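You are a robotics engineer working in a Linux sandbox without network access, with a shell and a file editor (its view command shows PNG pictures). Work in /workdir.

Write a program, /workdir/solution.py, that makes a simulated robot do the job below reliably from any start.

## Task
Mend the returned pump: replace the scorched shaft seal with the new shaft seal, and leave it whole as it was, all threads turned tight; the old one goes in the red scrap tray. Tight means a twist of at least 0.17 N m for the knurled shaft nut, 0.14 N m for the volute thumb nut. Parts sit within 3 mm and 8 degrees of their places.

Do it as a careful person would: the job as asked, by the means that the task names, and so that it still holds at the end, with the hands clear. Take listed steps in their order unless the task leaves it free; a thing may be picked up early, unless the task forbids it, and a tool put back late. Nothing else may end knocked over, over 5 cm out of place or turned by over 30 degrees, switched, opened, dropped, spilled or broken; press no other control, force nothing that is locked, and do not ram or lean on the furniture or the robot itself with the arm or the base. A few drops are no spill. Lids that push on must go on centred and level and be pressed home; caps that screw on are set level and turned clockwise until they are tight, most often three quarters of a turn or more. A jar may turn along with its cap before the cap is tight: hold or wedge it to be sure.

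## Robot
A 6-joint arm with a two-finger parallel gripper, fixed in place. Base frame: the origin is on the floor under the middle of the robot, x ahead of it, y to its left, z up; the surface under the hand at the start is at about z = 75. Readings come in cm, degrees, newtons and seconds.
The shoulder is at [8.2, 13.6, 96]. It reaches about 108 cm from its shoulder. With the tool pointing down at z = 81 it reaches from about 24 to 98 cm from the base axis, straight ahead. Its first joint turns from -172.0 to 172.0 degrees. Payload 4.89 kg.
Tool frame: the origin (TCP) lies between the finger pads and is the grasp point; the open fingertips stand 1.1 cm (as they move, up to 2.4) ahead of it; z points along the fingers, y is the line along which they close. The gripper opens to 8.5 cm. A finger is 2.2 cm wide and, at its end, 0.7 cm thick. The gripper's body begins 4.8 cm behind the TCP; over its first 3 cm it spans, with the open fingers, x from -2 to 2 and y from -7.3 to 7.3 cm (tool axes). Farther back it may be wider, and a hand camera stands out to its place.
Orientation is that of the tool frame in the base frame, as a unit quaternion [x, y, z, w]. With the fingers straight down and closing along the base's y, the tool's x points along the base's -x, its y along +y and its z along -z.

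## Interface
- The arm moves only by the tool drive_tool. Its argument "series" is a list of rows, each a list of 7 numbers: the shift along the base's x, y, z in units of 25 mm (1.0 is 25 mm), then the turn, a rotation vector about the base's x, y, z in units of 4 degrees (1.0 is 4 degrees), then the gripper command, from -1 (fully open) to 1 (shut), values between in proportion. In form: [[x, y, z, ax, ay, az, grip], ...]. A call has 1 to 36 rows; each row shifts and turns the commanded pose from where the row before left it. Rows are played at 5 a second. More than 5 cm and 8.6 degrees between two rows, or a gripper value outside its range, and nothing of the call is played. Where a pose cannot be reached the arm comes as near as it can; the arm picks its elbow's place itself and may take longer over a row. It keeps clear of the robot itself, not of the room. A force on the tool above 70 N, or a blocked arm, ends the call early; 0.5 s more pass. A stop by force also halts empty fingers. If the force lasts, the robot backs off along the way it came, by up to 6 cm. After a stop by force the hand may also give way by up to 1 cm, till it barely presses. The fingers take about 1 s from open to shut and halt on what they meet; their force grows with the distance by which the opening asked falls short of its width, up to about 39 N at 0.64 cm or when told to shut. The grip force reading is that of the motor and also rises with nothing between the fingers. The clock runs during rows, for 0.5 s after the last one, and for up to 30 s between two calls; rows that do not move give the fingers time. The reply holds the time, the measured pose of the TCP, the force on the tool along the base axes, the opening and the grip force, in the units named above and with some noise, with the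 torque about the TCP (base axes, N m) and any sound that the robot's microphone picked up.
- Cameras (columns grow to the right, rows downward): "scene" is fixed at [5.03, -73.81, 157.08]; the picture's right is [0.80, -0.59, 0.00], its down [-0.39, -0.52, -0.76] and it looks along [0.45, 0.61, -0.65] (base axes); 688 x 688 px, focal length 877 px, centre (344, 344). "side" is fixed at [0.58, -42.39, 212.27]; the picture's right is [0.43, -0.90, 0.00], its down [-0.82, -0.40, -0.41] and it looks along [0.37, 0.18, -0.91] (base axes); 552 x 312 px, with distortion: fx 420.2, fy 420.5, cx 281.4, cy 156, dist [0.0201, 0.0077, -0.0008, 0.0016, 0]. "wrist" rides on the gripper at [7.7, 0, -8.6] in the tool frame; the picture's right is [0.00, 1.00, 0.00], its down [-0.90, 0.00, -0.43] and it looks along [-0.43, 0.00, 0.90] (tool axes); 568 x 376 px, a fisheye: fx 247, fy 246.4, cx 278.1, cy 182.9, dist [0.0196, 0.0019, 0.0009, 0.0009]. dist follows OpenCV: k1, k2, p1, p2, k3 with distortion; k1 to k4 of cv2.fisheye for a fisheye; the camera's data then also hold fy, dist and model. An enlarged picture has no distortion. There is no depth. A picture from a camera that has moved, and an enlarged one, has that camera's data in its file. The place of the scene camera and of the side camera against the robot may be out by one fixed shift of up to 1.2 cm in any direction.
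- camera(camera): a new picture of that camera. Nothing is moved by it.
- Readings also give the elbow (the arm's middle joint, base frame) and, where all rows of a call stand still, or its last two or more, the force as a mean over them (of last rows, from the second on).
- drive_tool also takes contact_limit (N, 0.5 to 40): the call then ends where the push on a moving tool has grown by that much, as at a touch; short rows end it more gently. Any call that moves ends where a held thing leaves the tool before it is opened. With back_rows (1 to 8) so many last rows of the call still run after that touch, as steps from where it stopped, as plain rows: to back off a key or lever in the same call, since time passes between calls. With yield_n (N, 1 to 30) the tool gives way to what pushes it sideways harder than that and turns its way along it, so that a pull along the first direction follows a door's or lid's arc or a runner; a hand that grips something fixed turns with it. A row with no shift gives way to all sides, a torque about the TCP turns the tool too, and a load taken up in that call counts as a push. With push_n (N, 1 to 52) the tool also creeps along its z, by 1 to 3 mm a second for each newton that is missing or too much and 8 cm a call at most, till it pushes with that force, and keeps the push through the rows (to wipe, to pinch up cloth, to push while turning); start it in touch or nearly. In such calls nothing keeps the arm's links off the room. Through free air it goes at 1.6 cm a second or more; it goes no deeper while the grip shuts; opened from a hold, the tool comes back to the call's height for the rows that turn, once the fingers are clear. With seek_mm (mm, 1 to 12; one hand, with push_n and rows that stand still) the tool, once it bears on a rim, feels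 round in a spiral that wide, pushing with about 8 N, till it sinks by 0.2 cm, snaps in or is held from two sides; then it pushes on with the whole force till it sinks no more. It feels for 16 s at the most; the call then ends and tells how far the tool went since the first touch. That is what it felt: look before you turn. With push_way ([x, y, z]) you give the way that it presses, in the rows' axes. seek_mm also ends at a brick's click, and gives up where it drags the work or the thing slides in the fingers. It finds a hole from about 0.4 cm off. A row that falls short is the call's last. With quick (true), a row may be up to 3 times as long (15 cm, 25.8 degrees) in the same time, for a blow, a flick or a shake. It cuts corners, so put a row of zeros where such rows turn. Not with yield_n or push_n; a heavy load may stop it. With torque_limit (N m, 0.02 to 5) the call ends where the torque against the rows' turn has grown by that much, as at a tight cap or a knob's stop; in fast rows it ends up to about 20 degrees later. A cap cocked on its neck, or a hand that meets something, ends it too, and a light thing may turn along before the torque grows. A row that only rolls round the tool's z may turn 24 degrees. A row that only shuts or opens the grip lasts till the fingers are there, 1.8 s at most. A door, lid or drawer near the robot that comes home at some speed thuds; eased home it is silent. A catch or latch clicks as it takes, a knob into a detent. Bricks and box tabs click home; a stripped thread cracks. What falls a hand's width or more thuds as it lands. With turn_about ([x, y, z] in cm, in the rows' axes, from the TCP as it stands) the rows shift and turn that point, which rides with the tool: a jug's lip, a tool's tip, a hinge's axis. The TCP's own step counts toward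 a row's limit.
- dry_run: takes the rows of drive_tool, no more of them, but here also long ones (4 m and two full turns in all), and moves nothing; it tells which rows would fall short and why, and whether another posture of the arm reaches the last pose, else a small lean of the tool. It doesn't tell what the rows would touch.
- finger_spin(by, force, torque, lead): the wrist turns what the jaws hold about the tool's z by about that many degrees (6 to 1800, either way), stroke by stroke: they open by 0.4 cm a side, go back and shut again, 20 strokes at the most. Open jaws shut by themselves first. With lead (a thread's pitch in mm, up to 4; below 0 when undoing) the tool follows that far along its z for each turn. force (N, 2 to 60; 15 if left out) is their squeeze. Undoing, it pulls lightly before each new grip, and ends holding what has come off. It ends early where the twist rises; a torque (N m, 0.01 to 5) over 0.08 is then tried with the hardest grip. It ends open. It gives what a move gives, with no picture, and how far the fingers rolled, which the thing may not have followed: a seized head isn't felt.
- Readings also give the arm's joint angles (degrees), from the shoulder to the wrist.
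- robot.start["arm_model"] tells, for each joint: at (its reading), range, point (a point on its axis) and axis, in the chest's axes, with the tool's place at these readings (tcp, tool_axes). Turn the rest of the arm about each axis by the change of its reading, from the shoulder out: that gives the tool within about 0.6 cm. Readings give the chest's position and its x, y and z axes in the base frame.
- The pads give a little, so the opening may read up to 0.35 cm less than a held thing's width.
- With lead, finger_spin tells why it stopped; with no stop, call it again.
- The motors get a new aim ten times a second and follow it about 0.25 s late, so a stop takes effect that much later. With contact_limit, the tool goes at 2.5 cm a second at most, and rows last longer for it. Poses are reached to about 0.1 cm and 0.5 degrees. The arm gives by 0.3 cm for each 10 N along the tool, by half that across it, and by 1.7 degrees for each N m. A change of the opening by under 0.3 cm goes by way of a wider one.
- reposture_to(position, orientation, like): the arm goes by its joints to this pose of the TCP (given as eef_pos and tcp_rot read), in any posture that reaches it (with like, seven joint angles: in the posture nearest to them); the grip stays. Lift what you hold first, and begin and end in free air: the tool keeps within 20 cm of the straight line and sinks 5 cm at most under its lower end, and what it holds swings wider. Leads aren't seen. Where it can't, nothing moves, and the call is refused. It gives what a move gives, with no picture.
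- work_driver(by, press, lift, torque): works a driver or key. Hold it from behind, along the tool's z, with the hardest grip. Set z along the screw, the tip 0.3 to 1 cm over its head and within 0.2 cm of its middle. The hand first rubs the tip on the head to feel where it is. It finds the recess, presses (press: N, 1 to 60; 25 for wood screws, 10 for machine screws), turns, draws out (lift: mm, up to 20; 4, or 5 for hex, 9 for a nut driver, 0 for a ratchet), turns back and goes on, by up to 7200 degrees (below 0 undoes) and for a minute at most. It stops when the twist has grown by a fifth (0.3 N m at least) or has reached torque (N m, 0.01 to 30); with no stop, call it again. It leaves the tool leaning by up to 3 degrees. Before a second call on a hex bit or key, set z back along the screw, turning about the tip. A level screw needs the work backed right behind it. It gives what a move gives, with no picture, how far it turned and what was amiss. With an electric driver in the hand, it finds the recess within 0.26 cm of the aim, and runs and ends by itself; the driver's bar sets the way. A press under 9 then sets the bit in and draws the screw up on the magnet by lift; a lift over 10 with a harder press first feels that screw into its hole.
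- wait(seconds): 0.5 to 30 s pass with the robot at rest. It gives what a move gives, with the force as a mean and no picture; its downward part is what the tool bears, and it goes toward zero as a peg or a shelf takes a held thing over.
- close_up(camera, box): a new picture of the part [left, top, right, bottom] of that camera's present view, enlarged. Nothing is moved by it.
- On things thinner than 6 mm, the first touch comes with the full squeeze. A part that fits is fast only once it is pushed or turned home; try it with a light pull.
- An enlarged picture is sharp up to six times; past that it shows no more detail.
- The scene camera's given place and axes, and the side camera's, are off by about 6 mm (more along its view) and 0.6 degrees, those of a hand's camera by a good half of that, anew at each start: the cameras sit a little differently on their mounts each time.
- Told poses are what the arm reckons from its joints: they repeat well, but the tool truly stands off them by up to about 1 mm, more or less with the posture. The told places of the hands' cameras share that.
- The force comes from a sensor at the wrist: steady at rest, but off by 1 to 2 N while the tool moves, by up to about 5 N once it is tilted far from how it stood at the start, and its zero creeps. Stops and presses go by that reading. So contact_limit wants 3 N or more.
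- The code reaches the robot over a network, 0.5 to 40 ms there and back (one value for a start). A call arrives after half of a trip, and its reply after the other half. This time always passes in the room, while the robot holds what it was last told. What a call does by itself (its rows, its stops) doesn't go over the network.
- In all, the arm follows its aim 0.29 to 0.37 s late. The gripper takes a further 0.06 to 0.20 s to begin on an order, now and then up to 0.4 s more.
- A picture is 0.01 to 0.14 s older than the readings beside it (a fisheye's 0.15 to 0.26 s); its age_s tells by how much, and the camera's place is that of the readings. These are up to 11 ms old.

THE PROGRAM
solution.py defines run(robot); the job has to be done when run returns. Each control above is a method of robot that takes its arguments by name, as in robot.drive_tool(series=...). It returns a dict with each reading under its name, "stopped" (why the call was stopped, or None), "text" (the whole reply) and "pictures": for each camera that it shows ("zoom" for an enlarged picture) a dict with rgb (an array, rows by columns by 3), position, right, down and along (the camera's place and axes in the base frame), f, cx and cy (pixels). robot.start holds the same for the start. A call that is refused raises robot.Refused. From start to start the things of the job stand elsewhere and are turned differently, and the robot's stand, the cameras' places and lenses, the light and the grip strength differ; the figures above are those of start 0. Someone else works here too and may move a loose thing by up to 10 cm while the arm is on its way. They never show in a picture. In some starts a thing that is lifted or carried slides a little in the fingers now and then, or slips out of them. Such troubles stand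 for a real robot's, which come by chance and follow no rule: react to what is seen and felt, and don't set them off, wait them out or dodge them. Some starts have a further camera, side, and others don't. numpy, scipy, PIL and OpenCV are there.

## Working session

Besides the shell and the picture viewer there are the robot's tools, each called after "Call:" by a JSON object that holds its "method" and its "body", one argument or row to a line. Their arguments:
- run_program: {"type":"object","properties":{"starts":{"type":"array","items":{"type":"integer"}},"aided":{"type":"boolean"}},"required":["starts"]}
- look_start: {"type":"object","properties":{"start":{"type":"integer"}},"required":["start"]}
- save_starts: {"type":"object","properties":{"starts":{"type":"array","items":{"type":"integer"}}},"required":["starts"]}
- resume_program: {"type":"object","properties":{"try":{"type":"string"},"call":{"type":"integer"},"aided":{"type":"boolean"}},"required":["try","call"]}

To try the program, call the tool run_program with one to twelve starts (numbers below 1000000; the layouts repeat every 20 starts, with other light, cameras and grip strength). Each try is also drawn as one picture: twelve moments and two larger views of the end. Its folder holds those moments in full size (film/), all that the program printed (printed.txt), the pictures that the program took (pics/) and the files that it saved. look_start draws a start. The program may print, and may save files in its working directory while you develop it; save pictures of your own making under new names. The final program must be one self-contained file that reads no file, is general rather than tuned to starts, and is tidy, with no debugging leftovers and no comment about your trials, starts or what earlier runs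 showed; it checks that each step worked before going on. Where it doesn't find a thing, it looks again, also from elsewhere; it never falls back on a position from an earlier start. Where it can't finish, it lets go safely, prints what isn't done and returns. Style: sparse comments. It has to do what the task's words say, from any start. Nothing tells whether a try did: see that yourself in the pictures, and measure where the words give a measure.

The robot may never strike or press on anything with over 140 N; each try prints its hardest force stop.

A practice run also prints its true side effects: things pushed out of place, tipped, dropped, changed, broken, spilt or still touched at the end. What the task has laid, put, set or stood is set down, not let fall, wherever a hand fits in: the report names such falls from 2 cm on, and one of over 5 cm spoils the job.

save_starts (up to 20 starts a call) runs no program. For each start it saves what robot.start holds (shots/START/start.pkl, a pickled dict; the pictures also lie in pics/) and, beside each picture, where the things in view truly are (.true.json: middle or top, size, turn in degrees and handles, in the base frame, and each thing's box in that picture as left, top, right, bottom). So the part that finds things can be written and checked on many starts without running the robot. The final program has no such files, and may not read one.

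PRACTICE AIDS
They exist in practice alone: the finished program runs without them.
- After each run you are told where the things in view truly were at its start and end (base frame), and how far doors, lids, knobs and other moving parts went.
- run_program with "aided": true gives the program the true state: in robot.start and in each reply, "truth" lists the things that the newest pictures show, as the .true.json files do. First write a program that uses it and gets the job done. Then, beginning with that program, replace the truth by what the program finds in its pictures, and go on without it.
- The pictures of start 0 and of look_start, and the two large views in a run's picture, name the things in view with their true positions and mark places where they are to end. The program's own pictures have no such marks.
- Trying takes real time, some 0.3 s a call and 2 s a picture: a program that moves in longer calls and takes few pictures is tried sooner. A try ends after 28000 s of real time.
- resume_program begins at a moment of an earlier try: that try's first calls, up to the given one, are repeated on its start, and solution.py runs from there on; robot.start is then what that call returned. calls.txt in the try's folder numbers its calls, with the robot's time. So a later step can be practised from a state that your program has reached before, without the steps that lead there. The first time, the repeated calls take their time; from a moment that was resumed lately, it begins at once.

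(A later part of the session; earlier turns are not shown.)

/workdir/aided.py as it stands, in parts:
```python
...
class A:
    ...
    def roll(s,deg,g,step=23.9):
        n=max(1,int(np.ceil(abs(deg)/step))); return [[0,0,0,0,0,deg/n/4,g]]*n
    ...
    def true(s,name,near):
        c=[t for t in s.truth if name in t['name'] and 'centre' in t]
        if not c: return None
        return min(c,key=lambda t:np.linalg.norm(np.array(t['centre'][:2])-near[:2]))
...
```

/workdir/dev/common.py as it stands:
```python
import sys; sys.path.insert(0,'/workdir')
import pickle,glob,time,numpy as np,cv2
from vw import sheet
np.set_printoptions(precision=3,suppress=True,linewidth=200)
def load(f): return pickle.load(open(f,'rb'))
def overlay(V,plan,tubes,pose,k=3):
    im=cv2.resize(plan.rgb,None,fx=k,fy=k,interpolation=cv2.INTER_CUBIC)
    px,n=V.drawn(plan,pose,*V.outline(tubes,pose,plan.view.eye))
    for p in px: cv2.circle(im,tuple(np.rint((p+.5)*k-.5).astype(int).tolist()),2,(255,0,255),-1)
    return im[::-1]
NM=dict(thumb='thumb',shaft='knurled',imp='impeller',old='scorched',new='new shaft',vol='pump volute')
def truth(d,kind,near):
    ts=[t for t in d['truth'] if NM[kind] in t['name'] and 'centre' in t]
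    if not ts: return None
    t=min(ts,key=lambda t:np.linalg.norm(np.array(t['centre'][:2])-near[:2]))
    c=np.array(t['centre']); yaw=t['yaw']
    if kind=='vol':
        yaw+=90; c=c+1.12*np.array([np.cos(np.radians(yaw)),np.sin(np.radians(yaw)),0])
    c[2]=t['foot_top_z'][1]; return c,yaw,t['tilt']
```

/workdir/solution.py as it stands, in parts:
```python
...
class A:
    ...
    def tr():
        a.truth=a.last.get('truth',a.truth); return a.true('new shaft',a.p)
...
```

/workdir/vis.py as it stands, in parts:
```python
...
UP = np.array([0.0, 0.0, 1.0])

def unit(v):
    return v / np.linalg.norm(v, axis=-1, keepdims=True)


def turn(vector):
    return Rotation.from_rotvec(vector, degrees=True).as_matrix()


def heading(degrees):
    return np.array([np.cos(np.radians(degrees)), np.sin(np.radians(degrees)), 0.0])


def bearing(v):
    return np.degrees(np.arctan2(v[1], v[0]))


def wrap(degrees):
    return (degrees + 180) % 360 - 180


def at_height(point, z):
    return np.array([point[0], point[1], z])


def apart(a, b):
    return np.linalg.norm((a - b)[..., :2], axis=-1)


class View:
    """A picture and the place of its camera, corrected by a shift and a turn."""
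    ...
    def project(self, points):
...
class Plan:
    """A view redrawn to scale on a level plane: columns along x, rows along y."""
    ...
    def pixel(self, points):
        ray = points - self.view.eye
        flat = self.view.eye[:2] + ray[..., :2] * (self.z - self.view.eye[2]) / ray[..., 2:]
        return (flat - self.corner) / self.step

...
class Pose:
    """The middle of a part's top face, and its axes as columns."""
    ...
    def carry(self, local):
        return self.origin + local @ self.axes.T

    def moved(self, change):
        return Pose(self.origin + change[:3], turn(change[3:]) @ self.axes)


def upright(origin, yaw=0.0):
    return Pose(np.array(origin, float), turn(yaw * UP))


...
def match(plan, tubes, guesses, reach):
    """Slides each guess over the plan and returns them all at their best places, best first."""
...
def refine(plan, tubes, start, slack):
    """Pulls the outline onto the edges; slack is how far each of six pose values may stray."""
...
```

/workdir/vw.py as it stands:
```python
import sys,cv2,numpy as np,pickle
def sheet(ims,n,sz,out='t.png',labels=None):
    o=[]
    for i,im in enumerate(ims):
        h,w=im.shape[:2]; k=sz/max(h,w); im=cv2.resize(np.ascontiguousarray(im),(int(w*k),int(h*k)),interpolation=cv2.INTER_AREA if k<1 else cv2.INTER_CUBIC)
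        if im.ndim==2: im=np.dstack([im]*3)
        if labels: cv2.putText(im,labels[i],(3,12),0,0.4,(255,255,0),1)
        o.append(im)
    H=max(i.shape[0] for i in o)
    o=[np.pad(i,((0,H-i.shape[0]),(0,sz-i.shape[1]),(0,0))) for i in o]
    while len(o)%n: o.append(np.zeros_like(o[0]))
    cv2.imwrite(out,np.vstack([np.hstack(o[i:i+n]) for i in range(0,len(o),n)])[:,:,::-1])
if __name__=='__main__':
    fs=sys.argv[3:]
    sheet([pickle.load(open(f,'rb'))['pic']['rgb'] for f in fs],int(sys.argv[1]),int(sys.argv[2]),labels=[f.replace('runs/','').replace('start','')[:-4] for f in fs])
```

View /workdir/t.png

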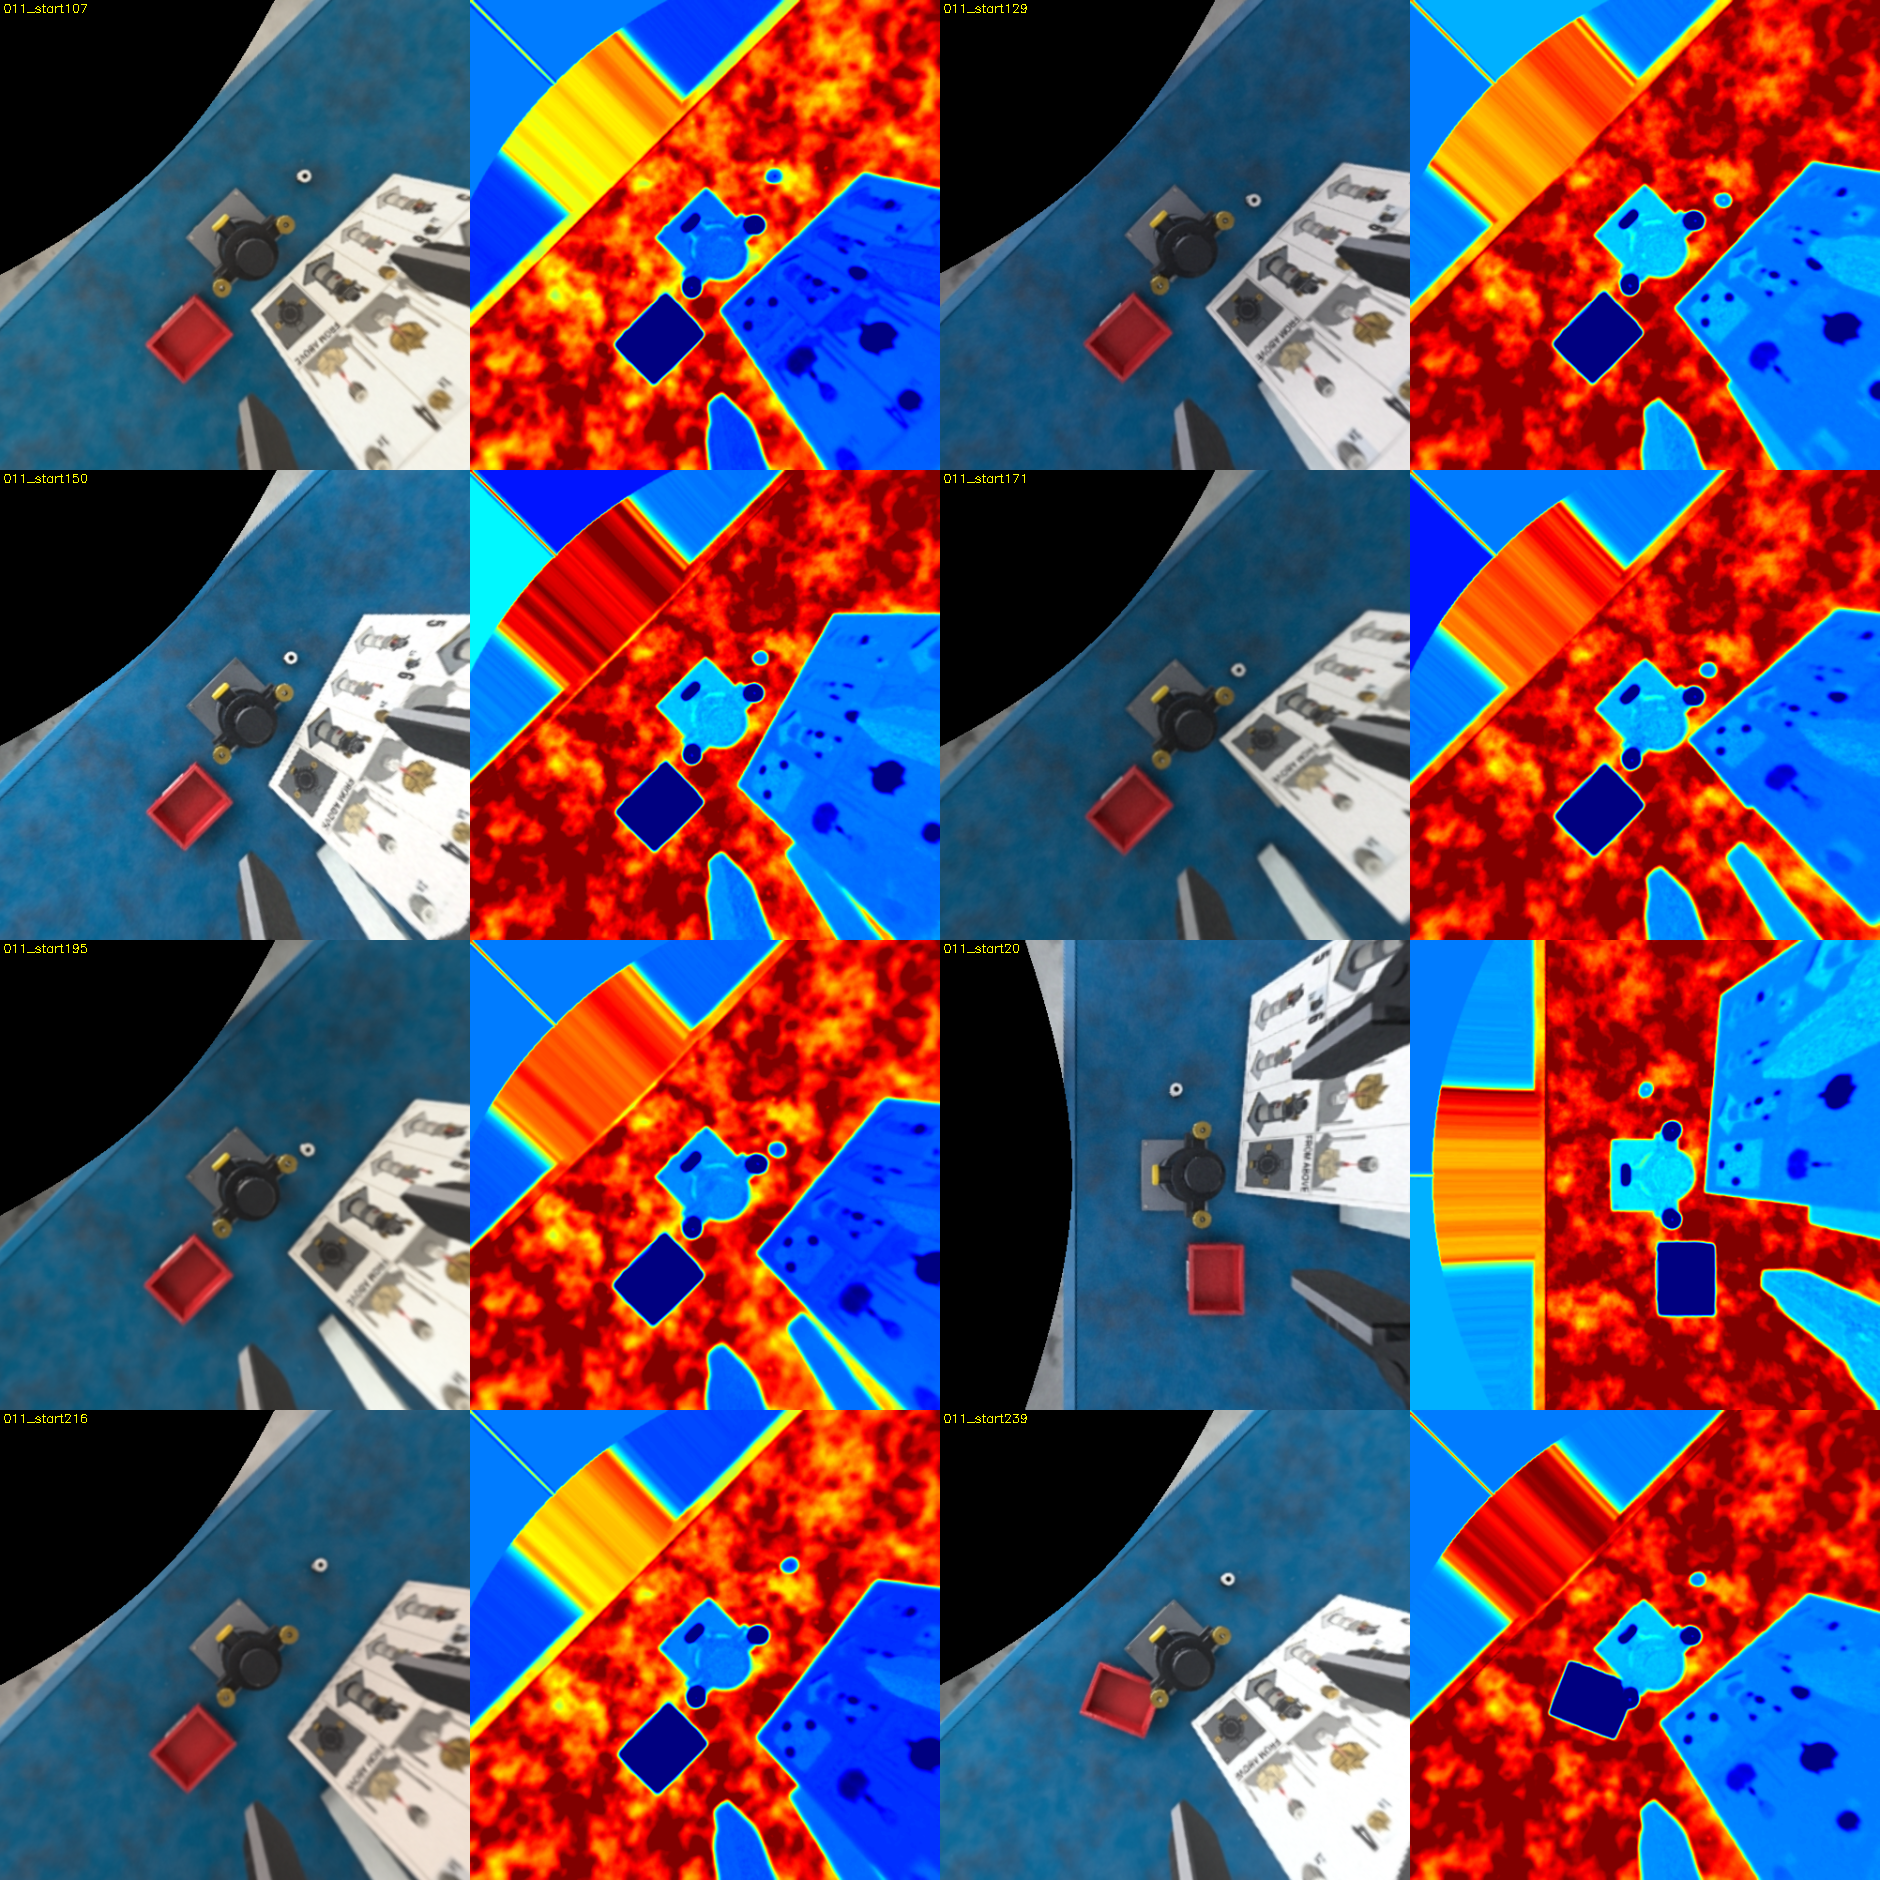

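```bash
cd /workdir && cat > vis2.py <<'E'


def channels(plan, blur=0.8):
    red, green, blue = np.moveaxis(cv2.GaussianBlur(plan.rgb.astype(np.float32), (0, 0), blur), -1, 0)
    return red, green, blue, (red - blue) / (red + blue + 20)


def bare_bench(plan):
    warmth = channels(plan)[3]
    bluish = warmth[plan.seen & (warmth < -0.2)]
    return plan.seen & (warmth < (0.42 * np.median(bluish) if bluish.size else -1))


def blobs(plan, mask, least, most):
    """Middles of the mask's patches that have an area between the bounds."""
    _, _, stats, middles = cv2.connectedComponentsWithStats((mask & plan.seen).astype(np.uint8))
    areas = stats[1:, cv2.CC_STAT_AREA] * plan.step ** 2
    return [at_height(plan.corner + m * plan.step, plan.z)
            for m, area in zip(middles[1:], areas) if least < area < most]


def largest_patch(plan, mask, least):
    contours, _ = cv2.findContours((mask & plan.seen).astype(np.uint8), cv2.RETR_EXTERNAL,
                                   cv2.CHAIN_APPROX_SIMPLE)
    contour = max(contours, key=cv2.contourArea, default=None)
    if contour is None or cv2.contourArea(contour) * plan.step ** 2 < least:
        return None
    return (plan.corner + contour * plan.step).astype(np.float32)


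def spot_pumps(view, centre, half):
    """Poses at which two brass nuts flank a dark cap with a yellow outlet, likeliest first."""
    plan = Plan(view, centre, half, 0.2)
    red, green, blue, warmth = channels(plan)
    golden = (warmth > 0.18) & (green > 0.62 * red)
    spots = blobs(plan, golden, 1.2, 16)
    found = []
    for a, b in itertools.permutations(spots, 2):
        if abs(apart(a, b) - 2 * STUD) < 1.3:
            pose = upright((a + b) / 2, bearing(a - b) - 90)
            cap, outlet = plan.pixel(pose.carry(np.array([[0, 0, 0.8], [-5.9, 0, -3.0]])))
            miss = min(np.linalg.norm(plan.pixel(s) - outlet) for s in spots) * plan.step
            u, v = np.rint(cap).astype(int)
            shade = plan.rgb[v - 5:v + 6, u - 5:u + 6].mean()
            pose.fit = 1 - miss / 3 - abs(apart(a, b) - 2 * STUD) / 3 - shade / 255
            found.append(pose)
    return sorted((p for p in found if p.fit > -0.1), key=lambda pose: -pose.fit)


def spot_tray(view, centre):
    plan = Plan(view, centre + 3 * UP, 45, 0.2)
    red, green, blue, warmth = channels(plan)
    patch = largest_patch(plan, (warmth > 0.25) & (green < 0.55 * red), 60)
    if patch is None:
        return None
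    middle, size, angle = cv2.minAreaRect(patch)
    tray = upright(at_height(middle, centre[2]), angle + (90 if size[1] > size[0] else 0))
    tray.fit = 1 - np.abs(np.sort(size) - [10.2, 13.2]).max() / 4
    return tray


def spot_leaflet(view, centre, back):
    """The middle of the leaflet's foot, with x pointing behind it."""
    plan = Plan(view, centre, 60, 0.25)
    bench = bare_bench(plan)
    beyond = (plan.points - centre) @ back > -8
    pale = plan.rgb.min(-1) > max(100, 0.65 * np.percentile(plan.rgb.min(-1)[plan.seen], 98))
    patch = largest_patch(plan, pale & beyond & ~bench, 250)
    if patch is None:
        return None
    corners = cv2.approxPolyDP(cv2.convexHull(patch), 1.0, True)[:, 0]
    feet = [(a, b) for a, b in zip(corners, np.roll(corners, -1, 0))
            if abs(unit(b - a) @ back[:2]) < 0.6 and apart(a, b) > 20]
    if not feet:
        return None
    a, b = sorted(min(feet, key=lambda ends: sum(ends) @ back[:2]),
                  key=lambda end: end @ np.cross(UP, back)[:2])
    leaflet = upright(at_height((a + b) / 2, centre[2]), bearing(b - a) - 90)
    leaflet.fit = apart(a, b)
    return leaflet
E
cat > dev/t6.py <<'E'
from common import *
import json
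exec(open('vis.py').read()+'STUD=5.4\n'+open('vis2.py').read())
for n in range(20):
    s=load(f'shots/{n}/start.pkl'); T=json.load(open(f'shots/{n}/pics/000_scene.true.json')); T=T if isinstance(T,list) else list(T.values())[0]
    O=np.mean([t['centre'] for t in T if 'thumb' in t['name']],0); y=[t for t in T if t['name']=='pump volute'][0]['yaw']+90
    o=f'{n}'
    for k,p in s['pictures'].items():
        t0=time.time(); f=spot_pumps(View(p),np.array([20,0,96.2]),90)
        o+=f' | {k} '+' '.join(f'{apart(q.origin,O):.1f}/{wrap(bearing(q.axes[:,0])-y):.0f}/{q.fit:.2f}' for q in f[:2])
    print(o)
print(time.time()-t0)
for run in sorted(glob.glob('runs/01[01]_start*')):
    d=load(run+'/v000_over.pkl'); v=View(d['pic']); T=d['truth']
    O=np.mean([t['centre'] for t in T if 'thumb' in t['name']],0); y=[t for t in T if t['name']=='pump volute'][0]['yaw']+90
    P=upright(at_height(O,75),y)
    f=spot_pumps(v,at_height(O,96.5),30); tr=spot_tray(v,P.origin); lf=spot_leaflet(v,P.origin,heading(y))
    tt=[t for t in T if 'tray' in t['name'] and 'top' in t][0]
    print(run[5:],[f'{apart(q.origin,O):.1f}/{wrap(bearing(q.axes[:,0])-y):.0f}/{q.fit:.2f}' for q in f[:2]],'tray %.1f %.0f %.2f'%(apart(tr.origin,tt['top']),wrap(2*(bearing(tr.axes[:,0])-tt['yaw']))/2,tr.fit),'leaf',lf and (((lf.origin-P.origin)@P.axes)[:2].round(1),round(wrap(bearing(lf.axes[:,0])-y)),round(float(lf.fit))))
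E
python3 dev/t6.py
```

```text
Traceback (most recent call last):
  File "/workdir/dev/t6.py", line 6, in <module>
    O=np.mean([t['centre'] for t in T if 'thumb' in t['name']],0); y=[t for t in T if t['name']=='pump volute'][0]['yaw']+90
                                    ^
TypeError: 'float' object is not iterable
```

```bash
cd /workdir && head -c 300 shots/0/pics/000_scene.true.json; echo; sed -i 's/list(T.values())\[0\]/[v for v in T.values() if isinstance(v,list) and isinstance(v[0],dict)][0]/' dev/t6.py; python3 dev/t6.py
```

```text
{"time_s": 0.0, "things": [{"name": "new shaft seal", "centre": [47.2, -5.1, 75.9], "size": [2.6, 2.6, 1.8], "yaw": -42.0, "tilt": 0, "foot_top_z": [75.0, 76.8], "box": [284, 417, 304, 441]}, {"name": "pump volute", "centre": [45.9, -23.0, 94.1], "size": [12.8, 9.3, 6.2], "yaw": -90.0, "tilt": 0, "f
0 | scene 1.5/0/0.51 4.0/138/0.24 | wrist 0.1/-1/0.49 2.9/-146/-0.07 | side 0.2/-0/0.46
1 | scene 2.4/-1/0.59 4.4/-136/0.06 | wrist 0.3/-1/0.42 | side 1.1/0/0.50
2 | scene 1.6/-0/0.44 4.1/-145/0.24 | wrist  | side 0.9/0/0.59
3 | scene 3.5/-142/0.66 1.2/-0/0.59 | wrist 0.6/0/0.54 | side 0.2/0/0.47
4 | scene 2.7/143/0.57 0.8/0/0.55 | wrist 0.8/-0/0.64 | side 0.9/-0/0.54
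5 | scene 0.8/-1/0.62 4.1/-139/-0.00 | wrist  | side 0.2/0/0.63
6 | scene 0.8/-0/0.65 3.5/-137/-0.05 | wrist 0.4/-1/0.52 | side 1.7/0/0.55
7 | scene 1.3/-0/0.67 3.2/139/0.27 | wrist  | side 0.6/0/0.55
8 | scene 1.3/1/0.47 3.1/140/0.34 | wrist 0.5/0/0.58 | side 0.8/-0/0.48
9 | scene 0.2/2/0.52 4.1/138/0.03 | wrist 0.3/-0/0.52 | side 1.2/-1/0.43
10 | scene 0.9/1/0.57 | wrist 0.2/0/0.66 | side 0.4/-0/0.62
11 | scene 1.9/-1/0.56 3.5/-142/0.26 | wrist 0.4/-0/0.66 3.8/137/0.06 | side 0.9/0/0.46
12 | scene 1.5/-0/0.64 4.3/136/0.01 | wrist  | side 0.5/-1/0.46
13 | scene 1.5/0/0.55 2.4/138/-0.05 | wrist 0.2/-1/0.54 | side 1.5/0/0.51
14 | scene 1.2/-1/0.58 4.5/-142/0.22 | wrist 0.7/1/0.55 | side 0.8/-1/0.45
15 | scene 3.1/-144/0.73 1.1/-1/0.70 | wrist 0.2/0/0.46 | side 0.4/0/0.54
16 | scene 1.4/0/0.59 4.5/-139/0.47 | wrist  | side 1.1/-0/0.59
17 | scene 2.0/-0/0.58 1.6/-140/0.51 | wrist 0.6/-0/0.51 3.5/137/0.01 | side 0.5/-0/0.54
18 | scene 0.7/1/0.49 3.3/139/0.25 | wrist 0.8/-1/0.48 | side 0.8/0/0.55
19 | scene 0.9/0/0.58 10.7/-166/-0.06 | wrist 0.2/-1/0.47 3.7/-138/0.03 | side 1.0/-0/0.54
0.23893141746520996
010_start0 ['0.2/-0/0.51'] tray 0.1 0 0.75 leaf (array([15.4, 17.5]), -5, 42)
010_start1 ['0.1/0/0.49'] tray 0.0 0 0.66 leaf (array([17. , 18.7]), 9, 42)
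010_start2 ['0.4/-0/0.60'] tray 0.4 0 0.73 leaf (array([16.4, 22.4]), -14, 42)
010_start4 ['0.5/0/0.68'] tray 1.0 1 0.60 leaf (array([11.8, 21.6]), 10, 43)
011_start107 ['0.3/-0/0.43'] tray 0.1 0 0.69 leaf (array([14.6, 11.9]), -1, 42)
011_start129 ['0.5/-0/0.62'] tray 0.6 0 0.73 leaf (array([15.5, 14.8]), 2, 42)
011_start150 ['0.4/-0/0.36'] tray 0.6 0 0.79 leaf (array([11.5, 13.4]), 15, 41)
011_start171 ['0.4/-0/0.51'] tray 0.3 0 0.73 leaf (array([13.9, 22.5]), -4, 42)
011_start195 ['0.2/-0/0.62'] tray 0.4 -0 0.66 leaf (array([18.2, 17.5]), 6, 43)
011_start20 ['0.2/0/0.45'] tray 0.3 0 0.80 leaf (array([14.9, 17.2]), -4, 42)
011_start216 ['0.2/-0/0.43'] tray 0.6 0 0.76 leaf (array([19.4, 14.8]), 8, 42)
011_start239 ['0.7/0/0.40'] tray 0.5 0 0.75 leaf (array([16.1, 11.8]), -5, 42)
011_start262 ['0.3/0/0.59'] tray 0.4 0 0.66 leaf (array([16.6, 22.1]), -13, 43)
011_start42 ['0.4/-0/0.58'] tray 0.5 0 0.73 leaf (array([16.4, 22.5]), -14, 43)
011_start64 ['0.6/-1/0.37'] tray 0.8 0 0.79 leaf (array([10.6, 21.2]), 10, 41)
011_start86 ['0.5/-0/0.55'] tray 0.5 0 0.69 leaf (array([ 8.5, 18. ]), 6, 42)
```

```bash
cd /workdir && cat > p0.py <<'E'
"""Replaces the shaft seal of a pump. Lengths are in cm, angles in degrees."""
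import itertools
from dataclasses import dataclass, field

import cv2
import numpy as np
from scipy.optimize import least_squares
from scipy.spatial.transform import Rotation

UP = np.array([0.0, 0.0, 1.0])
BENCH = 75.0  # first guess of its height
STUD = 5.4  # from the shaft to either stud
PUMP_TOP = 22.2
FINGERTIP = 2.4  # ahead of the TCP
STROKE = 165  # wrist roll used, either way


@dataclass
class Kind:
    tubes: list  # radius, bore, top, foot, sideways offset
    width: float  # where it is gripped
    over: float  # TCP above its top in that grip
    opening: float
    seat: float  # its top above the bench when fitted
    lift: float  # from its seat to clear of its post
    golden: bool = False
    pitch: float = 0.0
    tight: float = 0.0

    @property
    def height(self):
        return -min(tube[3] for tube in self.tubes)

    @property
    def size(self):
        return max(tube[0] + abs(tube[4]) for tube in self.tubes)


SEAL_TUBES = [(1.25, 0.61, 0, -0.42, 0), (1.29, 0.61, -1.2, -1.8, 0)]
OLD_SEAL = Kind(SEAL_TUBES, 2.6, 0.85, 3.8, 17.8, 5.6, golden=True)
NEW_SEAL = Kind(SEAL_TUBES, 2.6, 0.85, 3.8, 17.8, 5.6)
IMPELLER = Kind([(0.92, 0.595, 0, -1.63, 0), (2.79, 0.595, -1.63, -1.8, 0)],
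                1.9, 1.85, 3.0, 19.6, 3.8, golden=True)
SHAFT_NUT = Kind([(1.12, 0.435, 0, -1.36, 0), (0.75, 0.435, -1.36, -1.7, 0)],
                 2.4, 1.2, 3.5, 21.3, 2.0, pitch=0.125, tight=0.17)
THUMB_NUT = Kind([(1.06, 0.335, 0, -1.22, 0), (0.65, 0.335, -1.22, -1.7, 0)],
                 2.2, 1.2, 3.3, 21.7, 2.3, golden=True, pitch=0.1, tight=0.14)
VOLUTE = Kind([(2.04, 0, 0, -2.25, 0), (3.52, 0, -2.25, -6.2, 0),
               (0.98, 0.38, -2.2, -2.7, STUD), (0.98, 0.38, -2.2, -2.7, -STUD)],
              4.4, 0.5, 5.8, PUMP_TOP, 6.3)


class Stuck(Exception):
    pass


class Dropped(Exception):
    pass
E
python3 - <<'E'
s=open('/workdir/vis.py').read()
s=s[s.index('\n\ndef unit'):]
t=open('/workdir/vis2.py').read()
t=t.replace('''            u, v = np.rint(cap).astype(int)
            shade = plan.rgb[v - 5:v + 6, u - 5:u + 6].mean()
            pose.fit = 1 - miss / 3 - abs(apart(a, b) - 2 * STUD) / 3 - shade / 255
''','''            shine = [around(green, pixel, 4) / 255 for pixel in (outlet, cap, plan.pixel(a), plan.pixel(b))]
            pose.fit = 1 - (miss + abs(apart(a, b) - 2 * STUD)) / 3 + shine[0] - shine[1] - max(shine[2:])
''').replace('''def bare_bench''','''def around(image, pixel, half):
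    return float(cv2.getRectSubPix(image, (2 * half + 1,) * 2, tuple(map(float, pixel))).mean())


def bare_bench''')
open('/workdir/p1.py','w').write(s+t)
E
cat > p2.py <<'E'


def tool(yaw, tilt=0.0):
    """Tool axes with the camera toward yaw; a positive tilt leans the hand away from that side."""
    return turn(yaw * UP) @ np.diag([1.0, -1.0, -1.0]) @ turn([0, tilt, 0])


def opened(width):
    return 1 - 2 * width / 8.5


class Arm:
    def __init__(self, robot):
        self.robot = robot
        self.grip = -1.0
        self.held_width = None
        self.correction = np.zeros(6)
        self.read(robot.start)
        model = robot.start["arm_model"]
        points, axes = np.array(model["point"]), np.array(model["axis"])
        self.shoulder = points[0] + robot.start["chest position"]
        self.sidestep = (points[6] - points[0]) @ axes[1]
        self.neck = (model["tcp"] - points[5]) @ axes[6]
        self.lens = robot.start["pictures"]["wrist"]
        first = View(self.lens)
        self.mount = Pose((first.eye - self.position) @ self.axes, self.axes.T @ first.axes)

    def read(self, reply):
        self.reply = reply
        self.position = np.array(reply["eef_pos"], float)
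        self.axes = Rotation.from_quat(reply["tcp_rot"]).as_matrix()

    def wrist(self, position, pointing):
        """The wrist's middle, its way to the forearm's side, and the tool's x at zero roll."""
        middle = position - self.neck * pointing
        swing = np.arcsin(min(self.sidestep / apart(middle, self.shoulder), 1))
        side = heading(bearing(middle - self.shoulder) - np.degrees(swing) - 90)
        return middle, side, unit(np.cross(pointing, side))

    def roll_at(self, position, axes):
        zero = self.wrist(position, axes[:, 2])[2] @ axes
        return -bearing(zero)

    def reaches(self, position, axes):
        middle, side, back = self.wrist(position, axes[:, 2])
        span = np.linalg.norm(middle + 10 * back + self.sidestep * side - self.shoulder)
        return 22 < span < 78 and abs(self.roll_at(position, axes)) < STROKE + 3

    def between(self, start, end, count):
        """Poses along a straight line that keep the wrist within its roll range."""
        first, last = self.roll_at(*start), self.roll_at(*end)
        for t in np.linspace(0, 1, count + 1):
            position = start[0] + t * (end[0] - start[0])
            z = unit(start[1][:, 2] * (1 - t) + end[1][:, 2] * t)
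            x = turn(z * (first + t * (last - first))) @ self.wrist(position, z)[2]
            yield position, np.column_stack([x, np.cross(z, x), z])

    def drive(self, rows, **options):
        """Plays the rows and tells whether they were stopped."""
        for first in range(0, len(rows), 36):
            series = [[float(value) for value in row] for row in rows[first:first + 36]]
            self.grip = series[-1][6]
            self.read(self.robot.drive_tool(series=series, **options))
            if self.held_width and self.reply["grip_width"] < self.held_width - 0.8:
                raise Dropped
            if self.reply["stopped"]:
                return True
        return False

    def still(self, grip=None, count=1):
        return [[0] * 6 + [self.grip if grip is None else grip]] * count

    def rolling(self, degrees, grip, step=23.9):
        """Rows that turn the upright tool, anticlockwise from above."""
        count = int(abs(degrees) / step) + 1
        return [[0, 0, 0, 0, 0, degrees / count / 4, grip]] * count

    def follow(self, poses, step=4.0, rest=0, **options):
        rows, start = [], (self.position, self.axes)
        for end in poses:
            for count in itertools.count(int(np.linalg.norm(end[0] - start[0]) / step) + 1):
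                way = list(self.between(start, end, count))
                spins = Rotation.from_matrix([b[1] @ a[1].T for a, b in zip(way, way[1:])])
                if spins.magnitude().max() < np.radians(8.3):
                    break
            shift = (end[0] - start[0]) / count / 2.5
            rows += [[*shift, *(spin / 4), self.grip] for spin in spins.as_rotvec(degrees=True)]
            start = end
        return self.drive(rows + self.still(count=rest), **options)

    def move(self, position, axes=None, **options):
        return self.follow([(position, self.axes if axes is None else axes)], **options)

    def settle(self, position, axes):
        for _ in range(3):
            if apart(self.position, position) < 0.05:
                return
            self.move(self.position + 0.7 * (position - self.position), axes)

    def feel(self, position, limit=5, step=0.3):
        """Moves until something is touched; a touch counts once it is felt twice."""
        while self.move(position, step=step, contact_limit=limit):
            touch = self.position
            if self.move(position, step=0.1, contact_limit=3) and np.linalg.norm(self.position - touch) < 0.3:
                return True
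        return False

    def open(self, width):
        self.held_width = None
        self.drive(self.still(opened(width)))

    def camera(self):
        return View(self.robot.camera(camera="wrist")["pictures"]["wrist"], self.correction)

    def zoom(self, point, radius):
        right, down, along = (self.axes @ self.mount.axes).T
        eye = self.position + self.axes @ self.mount.origin
        view = View(dict(self.lens, position=eye, right=right, down=down, along=along), self.correction)
        size = np.array(view.rgb.shape[1::-1])
        half = int(np.clip(1.1 * self.lens["f"] * np.arctan(radius / np.linalg.norm(point - eye)),
                           47, size[1] // 2))
        u, v = np.clip(view.project(point), half, size - half).astype(int).tolist()
        reply = self.robot.close_up(camera="wrist", box=[u - half, v - half, u + half, v + half])
        return View(reply["pictures"]["zoom"], self.correction)


@dataclass
class Block:
    """An obstacle: a box about a pose, grown sideways by a radius."""
    pose: Pose
    half: tuple
    radius: float = 0.0

    def distance(self, points):
        beyond = np.abs((points - self.pose.origin) @ self.pose.axes) - self.half
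        flat = np.linalg.norm(np.maximum(beyond[..., :2], 0), axis=-1) + np.minimum(beyond[..., :2].max(-1), 0)
        both = np.stack([flat - self.radius, beyond[..., 2]], -1)
        return np.linalg.norm(np.maximum(both, 0), axis=-1) + np.minimum(both.max(-1), 0)

    def shadow(self, plan):
        """The part of a plan that the block hides."""
        corners = np.array(list(itertools.product((-1, 1), repeat=3))) * self.half
        rim = self.radius * np.array([heading(a) for a in range(0, 360, 30)])
        points = self.pose.carry((corners[:, None] + rim).reshape(-1, 3))
        points[:, 2] = np.minimum(points[:, 2], plan.view.eye[2] - 2)
        mask = np.zeros(plan.seen.shape, np.uint8)
        cv2.fillConvexPoly(mask, cv2.convexHull(plan.pixel(points).astype(np.int32)), 1)
        return mask > 0


def block(pose, middle, half, radius=0.0):
    return Block(Pose(pose.carry(np.array(middle, float)), pose.axes), half, radius)


def hand_points(opening):
    """Points on the fingers, the gripper and its camera, in the tool's frame."""
    half = opening / 2
    boxes = [(-1.1, 1.1, half, half + 0.8, -1.5, FINGERTIP), (-1.9, 1.9, half, half + 2.6, -4.0, -1.5),
             (-2.0, 2.0, 0, min(half + 5, 7.3), -8.0, -4.0), (-3.8, 3.8, 0, 3.8, -20.0, -7.0),
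             (3.0, 9.6, 0, 3.0, -13.0, -7.3), (-6.5, -3.0, 0, 3.0, -13.0, -6.0)]
    points = []
    for box in boxes:
        spans = [np.linspace(a, b, int((b - a) / 1.8) + 2) for a, b in zip(box[::2], box[1::2])]
        points += [p for p in itertools.product(*spans) if any(c in (s[0], s[-1]) for c, s in zip(p, spans))]
    return np.vstack([points, np.array(points) * [1, -1, 1]])


def body_points(kind):
    return np.array([[0, offset, z] + radius * heading(a) for radius, _, top, foot, offset in kind.tubes
                     for z in (top, foot) for a in range(0, 360, 30)])
E
cat > dev/t7.py <<'E'
from common import *
exec(open('p0.py').read()+open('p1.py').read()+open('p2.py').read())
class R: pass
for n in (0,3,7):
    r=R(); r.start=load(f'shots/{n}/start.pkl'); a=Arm(r)
    print(a.shoulder,a.sidestep,a.neck,a.mount.origin,a.roll_at(a.position,a.axes),r.start['joint angles'],a.reaches(a.position,a.axes))
    m,s,b=a.wrist(a.position,a.axes[:,2]); print(m+10*b+a.sidestep*s, np.array(r.start['arm_model']['point'][4])+[0,0,96])
print(len(hand_points(3.3)),a.roll_at(a.position,turn(30*UP)@a.axes))
w=list(a.between((a.position,a.axes),(a.position+[0,-30,0],tool(20,30)),5)); print(abs(w[0][1]-a.axes).max(),abs(w[-1][1]-tool(20,30)).max())
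E
python3 dev/t7.py
```

```text
[ 6.01  0.   96.01] 13.394663 24.204272 [ 7.66 -0.05 -8.65] -9.02929010040866 [-9.1, -12.5, 0.0, 93.4, 80.9, 90.0, -9.0] True
[ 35.142  -4.629 143.684] [ 35.24  -3.95 143.69]
[ 6.    0.03 96.  ] 13.395113999999998 24.208980999999998 [ 7.7  -0.1  -8.67] -89.39325364000045 [-89.4, -1.9, 0.0, 78.5, 76.7, 90.0, -89.4] True
[  6.39  -36.772 147.499] [  7.1  -36.75 147.51]
[ 6.01 -0.01 95.98] 13.403117999999992 24.204226999999996 [ 7.74 -0.12 -8.66] -51.56550271909674 [-51.6, 0.4, 0.0, 84.2, 84.6, 90.0, -51.6] True
[ 30.435 -30.788 142.174] [ 31.   -30.37 142.19]
788 -81.56550271909674
8.81697428402335e-19 1.1102230246251565e-16
```

```bash
cd /workdir && cat > p3.py <<'E'


@dataclass(eq=False)
class Part:
    name: str
    kind: Kind
    post: np.ndarray = None
    pose: Pose = None  # known only while it lies loose
    last_seen: np.ndarray = field(default_factory=lambda: np.zeros(3))

    def middle(self, pose):
        return pose.carry(-self.kind.height / 2 * UP)


def stance(pose):
    """1 for upright, 0 for on its side, -1 for upside down."""
    return round(pose.axes[2, 2])


def coloured_like(plan, kind, pose):
    mask = np.zeros(plan.seen.shape, np.uint8)
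    cv2.fillConvexPoly(mask, cv2.convexHull(plan.pixel(pose.carry(body_points(kind))).astype(np.int32)), 1)
    return mask.any() and (golden(plan)[mask > 0].mean() > 0.15) == kind.golden


class Workplace:
    """What is known of the bench, and the looking that keeps it known."""

    def __init__(self, robot):
        self.arm = Arm(robot)
        self.thumb_nuts = [Part("left thumb nut", THUMB_NUT), Part("right thumb nut", THUMB_NUT)]
        self.volute, self.shaft_nut = Part("volute", VOLUTE), Part("shaft nut", SHAFT_NUT)
        self.impeller = Part("impeller", IMPELLER)
        self.old_seal, self.new_seal = Part("scorched seal", OLD_SEAL), Part("new seal", NEW_SEAL)
        self.parts = [*self.thumb_nuts, self.volute, self.shaft_nut, self.impeller, self.old_seal, self.new_seal]
        self.pump = self.tray = self.leaflet = None  # poses at bench height
        self.held = self.in_hand = None
        self.bare = []

    @property
    def bench(self):
        return self.pump.origin[2]

    @property
    def yaw(self):
        """The working yaw: camera on the side of the outlet."""
        return bearing(self.pump.axes[:, 0]) + 180

    def seat(self, part, rise=0.0):
        return Pose(at_height(part.post, self.bench + part.kind.seat + rise), self.pump.axes)

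    def plate(self):
        return block(self.pump, (0, 0, 0.5), (6.9, 7.4, 0.5))

    def in_tray(self, point, margin=0.0):
        return self.tray is not None and block(self.tray, (0, 0, 0), (5.9, 4.4, 20)).distance(point) < -margin

    def floor(self, point):
        if self.plate().distance(at_height(point, self.bench + 0.5)) < 0:
            return self.bench + 1.0
        return self.bench + 0.4 * self.in_tray(point)

    def fixtures(self):
        blocks = [block(self.pump, (0, 0, 11.1), (0, 0, 11.1), 4.3),
                  block(self.pump, (0, 0, 18.4), (0, STUD, 3.4), 1.2),
                  block(self.pump, (-5, 0, 17.9), (1.6, 1.4, 1.4)),
                  block(self.pump, (4.5, 0, 8), (1.8, 3, 7))]
        if self.leaflet:
            sheet = Pose(self.leaflet.origin, self.leaflet.axes @ turn([0, 28, 0]))
            blocks.append(block(sheet, (1, 0, 15), (1, 21.5, 15)))
        return blocks

    def obstacles(self, target=None):
        blocks = self.fixtures()
        if not (target and self.floor(target.pose.origin) > self.bench + 0.7):
            blocks.append(self.plate())
        for side in (-1, 1) if self.tray else ():
            blocks += [block(self.tray, (6.2 * side, 0, 1.75), (0.35, 5, 1.75)),
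                       block(self.tray, (0, 4.7 * side, 1.75), (6.5, 0.35, 1.75))]
        for part in self.parts:
            if part.pose and part is not target:
                blocks += [block(part.pose, (0, offset, (top + foot) / 2), (0, 0, (top - foot) / 2), radius + 0.15)
                           for radius, _, top, foot, offset in part.kind.tubes]
                if part.kind is VOLUTE:
                    blocks.append(block(part.pose, (-5, 0, -4.3), (1.6, 1.4, 1.4)))
        return blocks

    def carried_points(self, opening=None):
        points = hand_points(opening or self.arm.reply["grip_width"])
        return np.vstack([points, self.in_hand.carry(body_points(self.held.kind))]) if self.held else points

    def clearance(self, poses, points, blocks):
        hand, wrist = [], []
        for position, axes in poses:
            hand.append(position + points @ axes.T)
            middle, side, back = self.arm.wrist(position, axes[:, 2])
            wrist += [middle + a * back + b * side for a, b in ((-3, 0), (3, 0), (10, -3), (10, 5), (10, 13))]
        hand, wrist = np.vstack(hand), np.array(wrist)
        return min(min(b.distance(hand).min(), 2 * (b.distance(wrist).min() - 4)) for b in blocks)

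    def travel(self, position, axes):
        """Goes up, across and down, no higher than needed; tells whether it arrived."""
        arm, points, blocks = self.arm, self.carried_points(), self.obstacles()
        hang = max(-(points @ a[2]).min() for a in (arm.axes, axes))
        safe = self.bench + PUMP_TOP + 2 + hang
        lowest = max(arm.position[2], position[2])
        bench = block(self.pump, (0, 0, -5), (200, 200, 5))
        for height in (lowest, lowest + 3.5, lowest + 9, safe):
            height = max(lowest, min(height, safe))
            start, end = (at_height(arm.position, height), arm.axes), (at_height(position, height), axes)
            way = arm.between(start, end, 12 + int(apart(arm.position, position) / 3))
            if height >= safe or self.clearance(way, points, blocks + [bench]) > 2:
                break
        step = 3 if self.held else 4
        descent = list(arm.between(end, (position, axes), 10))
        if self.clearance(descent, points, blocks) > 1:
            arm.follow([start, end, (position, axes)], step=step, rest=1)
        elif not arm.follow([start, end], step=step):
            arm.feel(position, step=0.5)
            arm.drive(arm.still())
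        return np.linalg.norm(arm.position - position) < 0.6

    def go(self, position, axes):
        if not (self.travel(position, axes) or self.travel(position, axes)):
            raise Stuck("the hand can't get where it has to")

    def close_plan(self, kind, point, reach, view=None):
        step = 0.02 if kind.size < 2 else 0.03 if kind.size < 4 else 0.05
        view = view or self.arm.zoom(point, kind.size + reach + 0.5)
        return Plan(view, point, kind.size + reach + 1.5, step)

    def find_pump(self):
        arm = self.arm
        region = np.array([20.0, 0.0, BENCH + THUMB_NUT.seat - 0.5])
        for view in self.wide_views():
            for guess in spot_pumps(view, region, 90)[:2]:
                above = at_height(guess.origin, BENCH + 40)
                axes = tool(bearing(above - arm.shoulder) + 180)
                if not arm.reaches(above, axes):
                    continue
                arm.follow([(at_height(above, max(arm.position[2], above[2])), axes), (above, axes)], rest=1)
                for pose in spot_pumps(arm.camera(), guess.origin, 25)[:2]:
                    self.pump = upright(at_height(pose.origin, BENCH), bearing(pose.axes[:, 0]))
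                    if self.measure_pump():
                        return
        raise Stuck("the pump was not found")

    def wide_views(self):
        arm = self.arm
        for name, picture in arm.robot.start["pictures"].items():
            yield View(picture)
        yield View(arm.robot.camera(camera="scene")["pictures"]["scene"])
        for angle in (0, -35, -70, -105, -70, -35, 0, 35, 70, 105):
            arm.move(at_height(arm.shoulder + 48 * heading(angle), BENCH + 48), tool(angle + 180), rest=1)
            yield arm.camera()

    def measure_pump(self):
        """Finds the studs and the hand camera's mounting error from several views of the thumb nuts."""
        arm, sightings = self.arm, []
        nuts = [self.pump.carry(np.array([0, side * STUD, THUMB_NUT.seat])) for side in (1, -1)]
        back = 180 if arm.roll_at(self.pump.origin, tool(self.yaw)) > 0 else -180
        stations = [(0, 38, 0), (0, 31, -back / 2), (STUD, 29, 0), (-STUD, 29, 0), (0, 31, back / 2),
                    (0, 31, back * 0.93)]
        for index, (side, height, yaw) in enumerate(stations):
            position, axes = self.pump.carry(np.array([0, side, height])), tool(self.yaw + yaw)
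            if not arm.reaches(position, axes):
                continue
            arm.move(position, axes, rest=1)
            for k, nut in enumerate(nuts):
                plan = self.close_plan(THUMB_NUT, nut, 1.5)
                pose = match(plan, THUMB_NUT.tubes[:1], [upright(nut)], 1.5)[0]
                pose = refine(plan, THUMB_NUT.tubes[:1], pose, [0.3, 0.3, 0.3, 0, 0, 0])
                if pose.fit > 0.36 and coloured_like(plan, THUMB_NUT, pose):
                    sightings.append((plan.view.picture, k, plan.view.project(pose.origin)))
            if len(sightings) < index + 1:
                return False

        arm.correction, nuts = calibrate(sightings, nuts, 2.0)
        self.place_pump(nuts)
        cap = self.pump.origin + (PUMP_TOP + FINGERTIP) * UP
        arm.grip = 1.0
        arm.move(cap + 3 * UP, tool(self.yaw), rest=2)
        arm.move(cap + 1.2 * UP, step=0.3, contact_limit=5)
        if not arm.move(cap - 1.5 * UP, step=0.1, contact_limit=3):
            raise Stuck("the top of the pump was not felt")
        error = arm.position[2] - cap[2]
        arm.move(cap + 4 * UP)
        arm.correction, nuts = calibrate(sightings, [nut + error * UP for nut in nuts], 0.01)
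        self.place_pump(nuts)
        return True

    def place_pump(self, nuts):
        self.pump = upright((nuts[0] + nuts[1]) / 2 - THUMB_NUT.seat * UP, bearing(nuts[0] - nuts[1]) - 90)
        for part in self.parts:
            part.post = part.last_seen = self.pump.origin
        self.thumb_nuts[0].post, self.thumb_nuts[1].post = nuts

    def lookouts(self, near):
        places = [self.pump.carry(np.array([back, side, 38.0])) for back, side in
                  ((0, 0), (0, 20), (0, -18), (16, 4), (-8, 8), (16, -14), (12, 24), (0, 42), (0, -38))]
        for place in sorted(places, key=lambda p: apart(p, near)):
            if self.arm.reaches(place, tool(self.yaw)) and self.travel(place, tool(self.yaw)):
                yield self.arm.camera()

    def survey(self):
        self.arm.open(8.5)
        for view in self.lookouts(self.pump.carry(np.array([0, 5.0, 0]))):
            plan = Plan(view, self.pump.origin, 60, 0.25)
            bare = bare_bench(plan).astype(np.uint8)
            self.bare.append((plan, cv2.distanceTransform(bare, cv2.DIST_L2, 5) * plan.step))
            self.leaflet = self.leaflet or spot_leaflet(view, self.pump.origin, self.pump.axes[:, 0])
            self.tray = self.tray or spot_tray(view, self.pump.origin)
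            if self.tray and len(self.bare) >= (2 if self.leaflet else 4):
                return
        raise Stuck("the scrap tray was not found")

    def rest_poses(self, kind, spot):
        floor = at_height(spot, self.floor(spot))
        poses = [upright(floor + kind.height * UP, yaw) for yaw in range(0, 180, 3 if kind is VOLUTE else 180)]
        if kind.size < 2:
            poses.append(Pose(floor, turn([180, 0, 0])))
            for yaw in range(0, 360, 10):
                axes = turn(yaw * UP) @ turn([0, 90, 0])
                poses.append(Pose(floor + kind.size * UP + kind.height / 2 * axes[:, 2], axes))
        return poses

    def best_pose(self, kind, spot, view, reach):
        plan = self.close_plan(kind, spot, reach, view)
        poses = [refine(plan, kind.tubes, pose, [0.3, 0.3, 0, 0, 0, 3 * (kind is VOLUTE or not stance(pose))])
                 for pose in match(plan, kind.tubes, self.rest_poses(kind, spot), reach)[:3]]
        pose = max(poses, key=lambda p: p.fit)
        pose.fit *= coloured_like(plan, kind, pose)
        if kind is VOLUTE:
            ends = plan.pixel(pose.carry(np.array([[-5.9, 0, -3.5], [5.9, 0, -3.5]])))
            front, rear = (around(golden(plan).astype(np.float32), end, 12) for end in ends)
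            if rear > front:
                pose.axes = turn(180 * UP) @ pose.axes
        return pose

    def examine(self, part, spot, reach=1.5):
        """The pose of the part if it lies at the spot."""
        kind = part.kind
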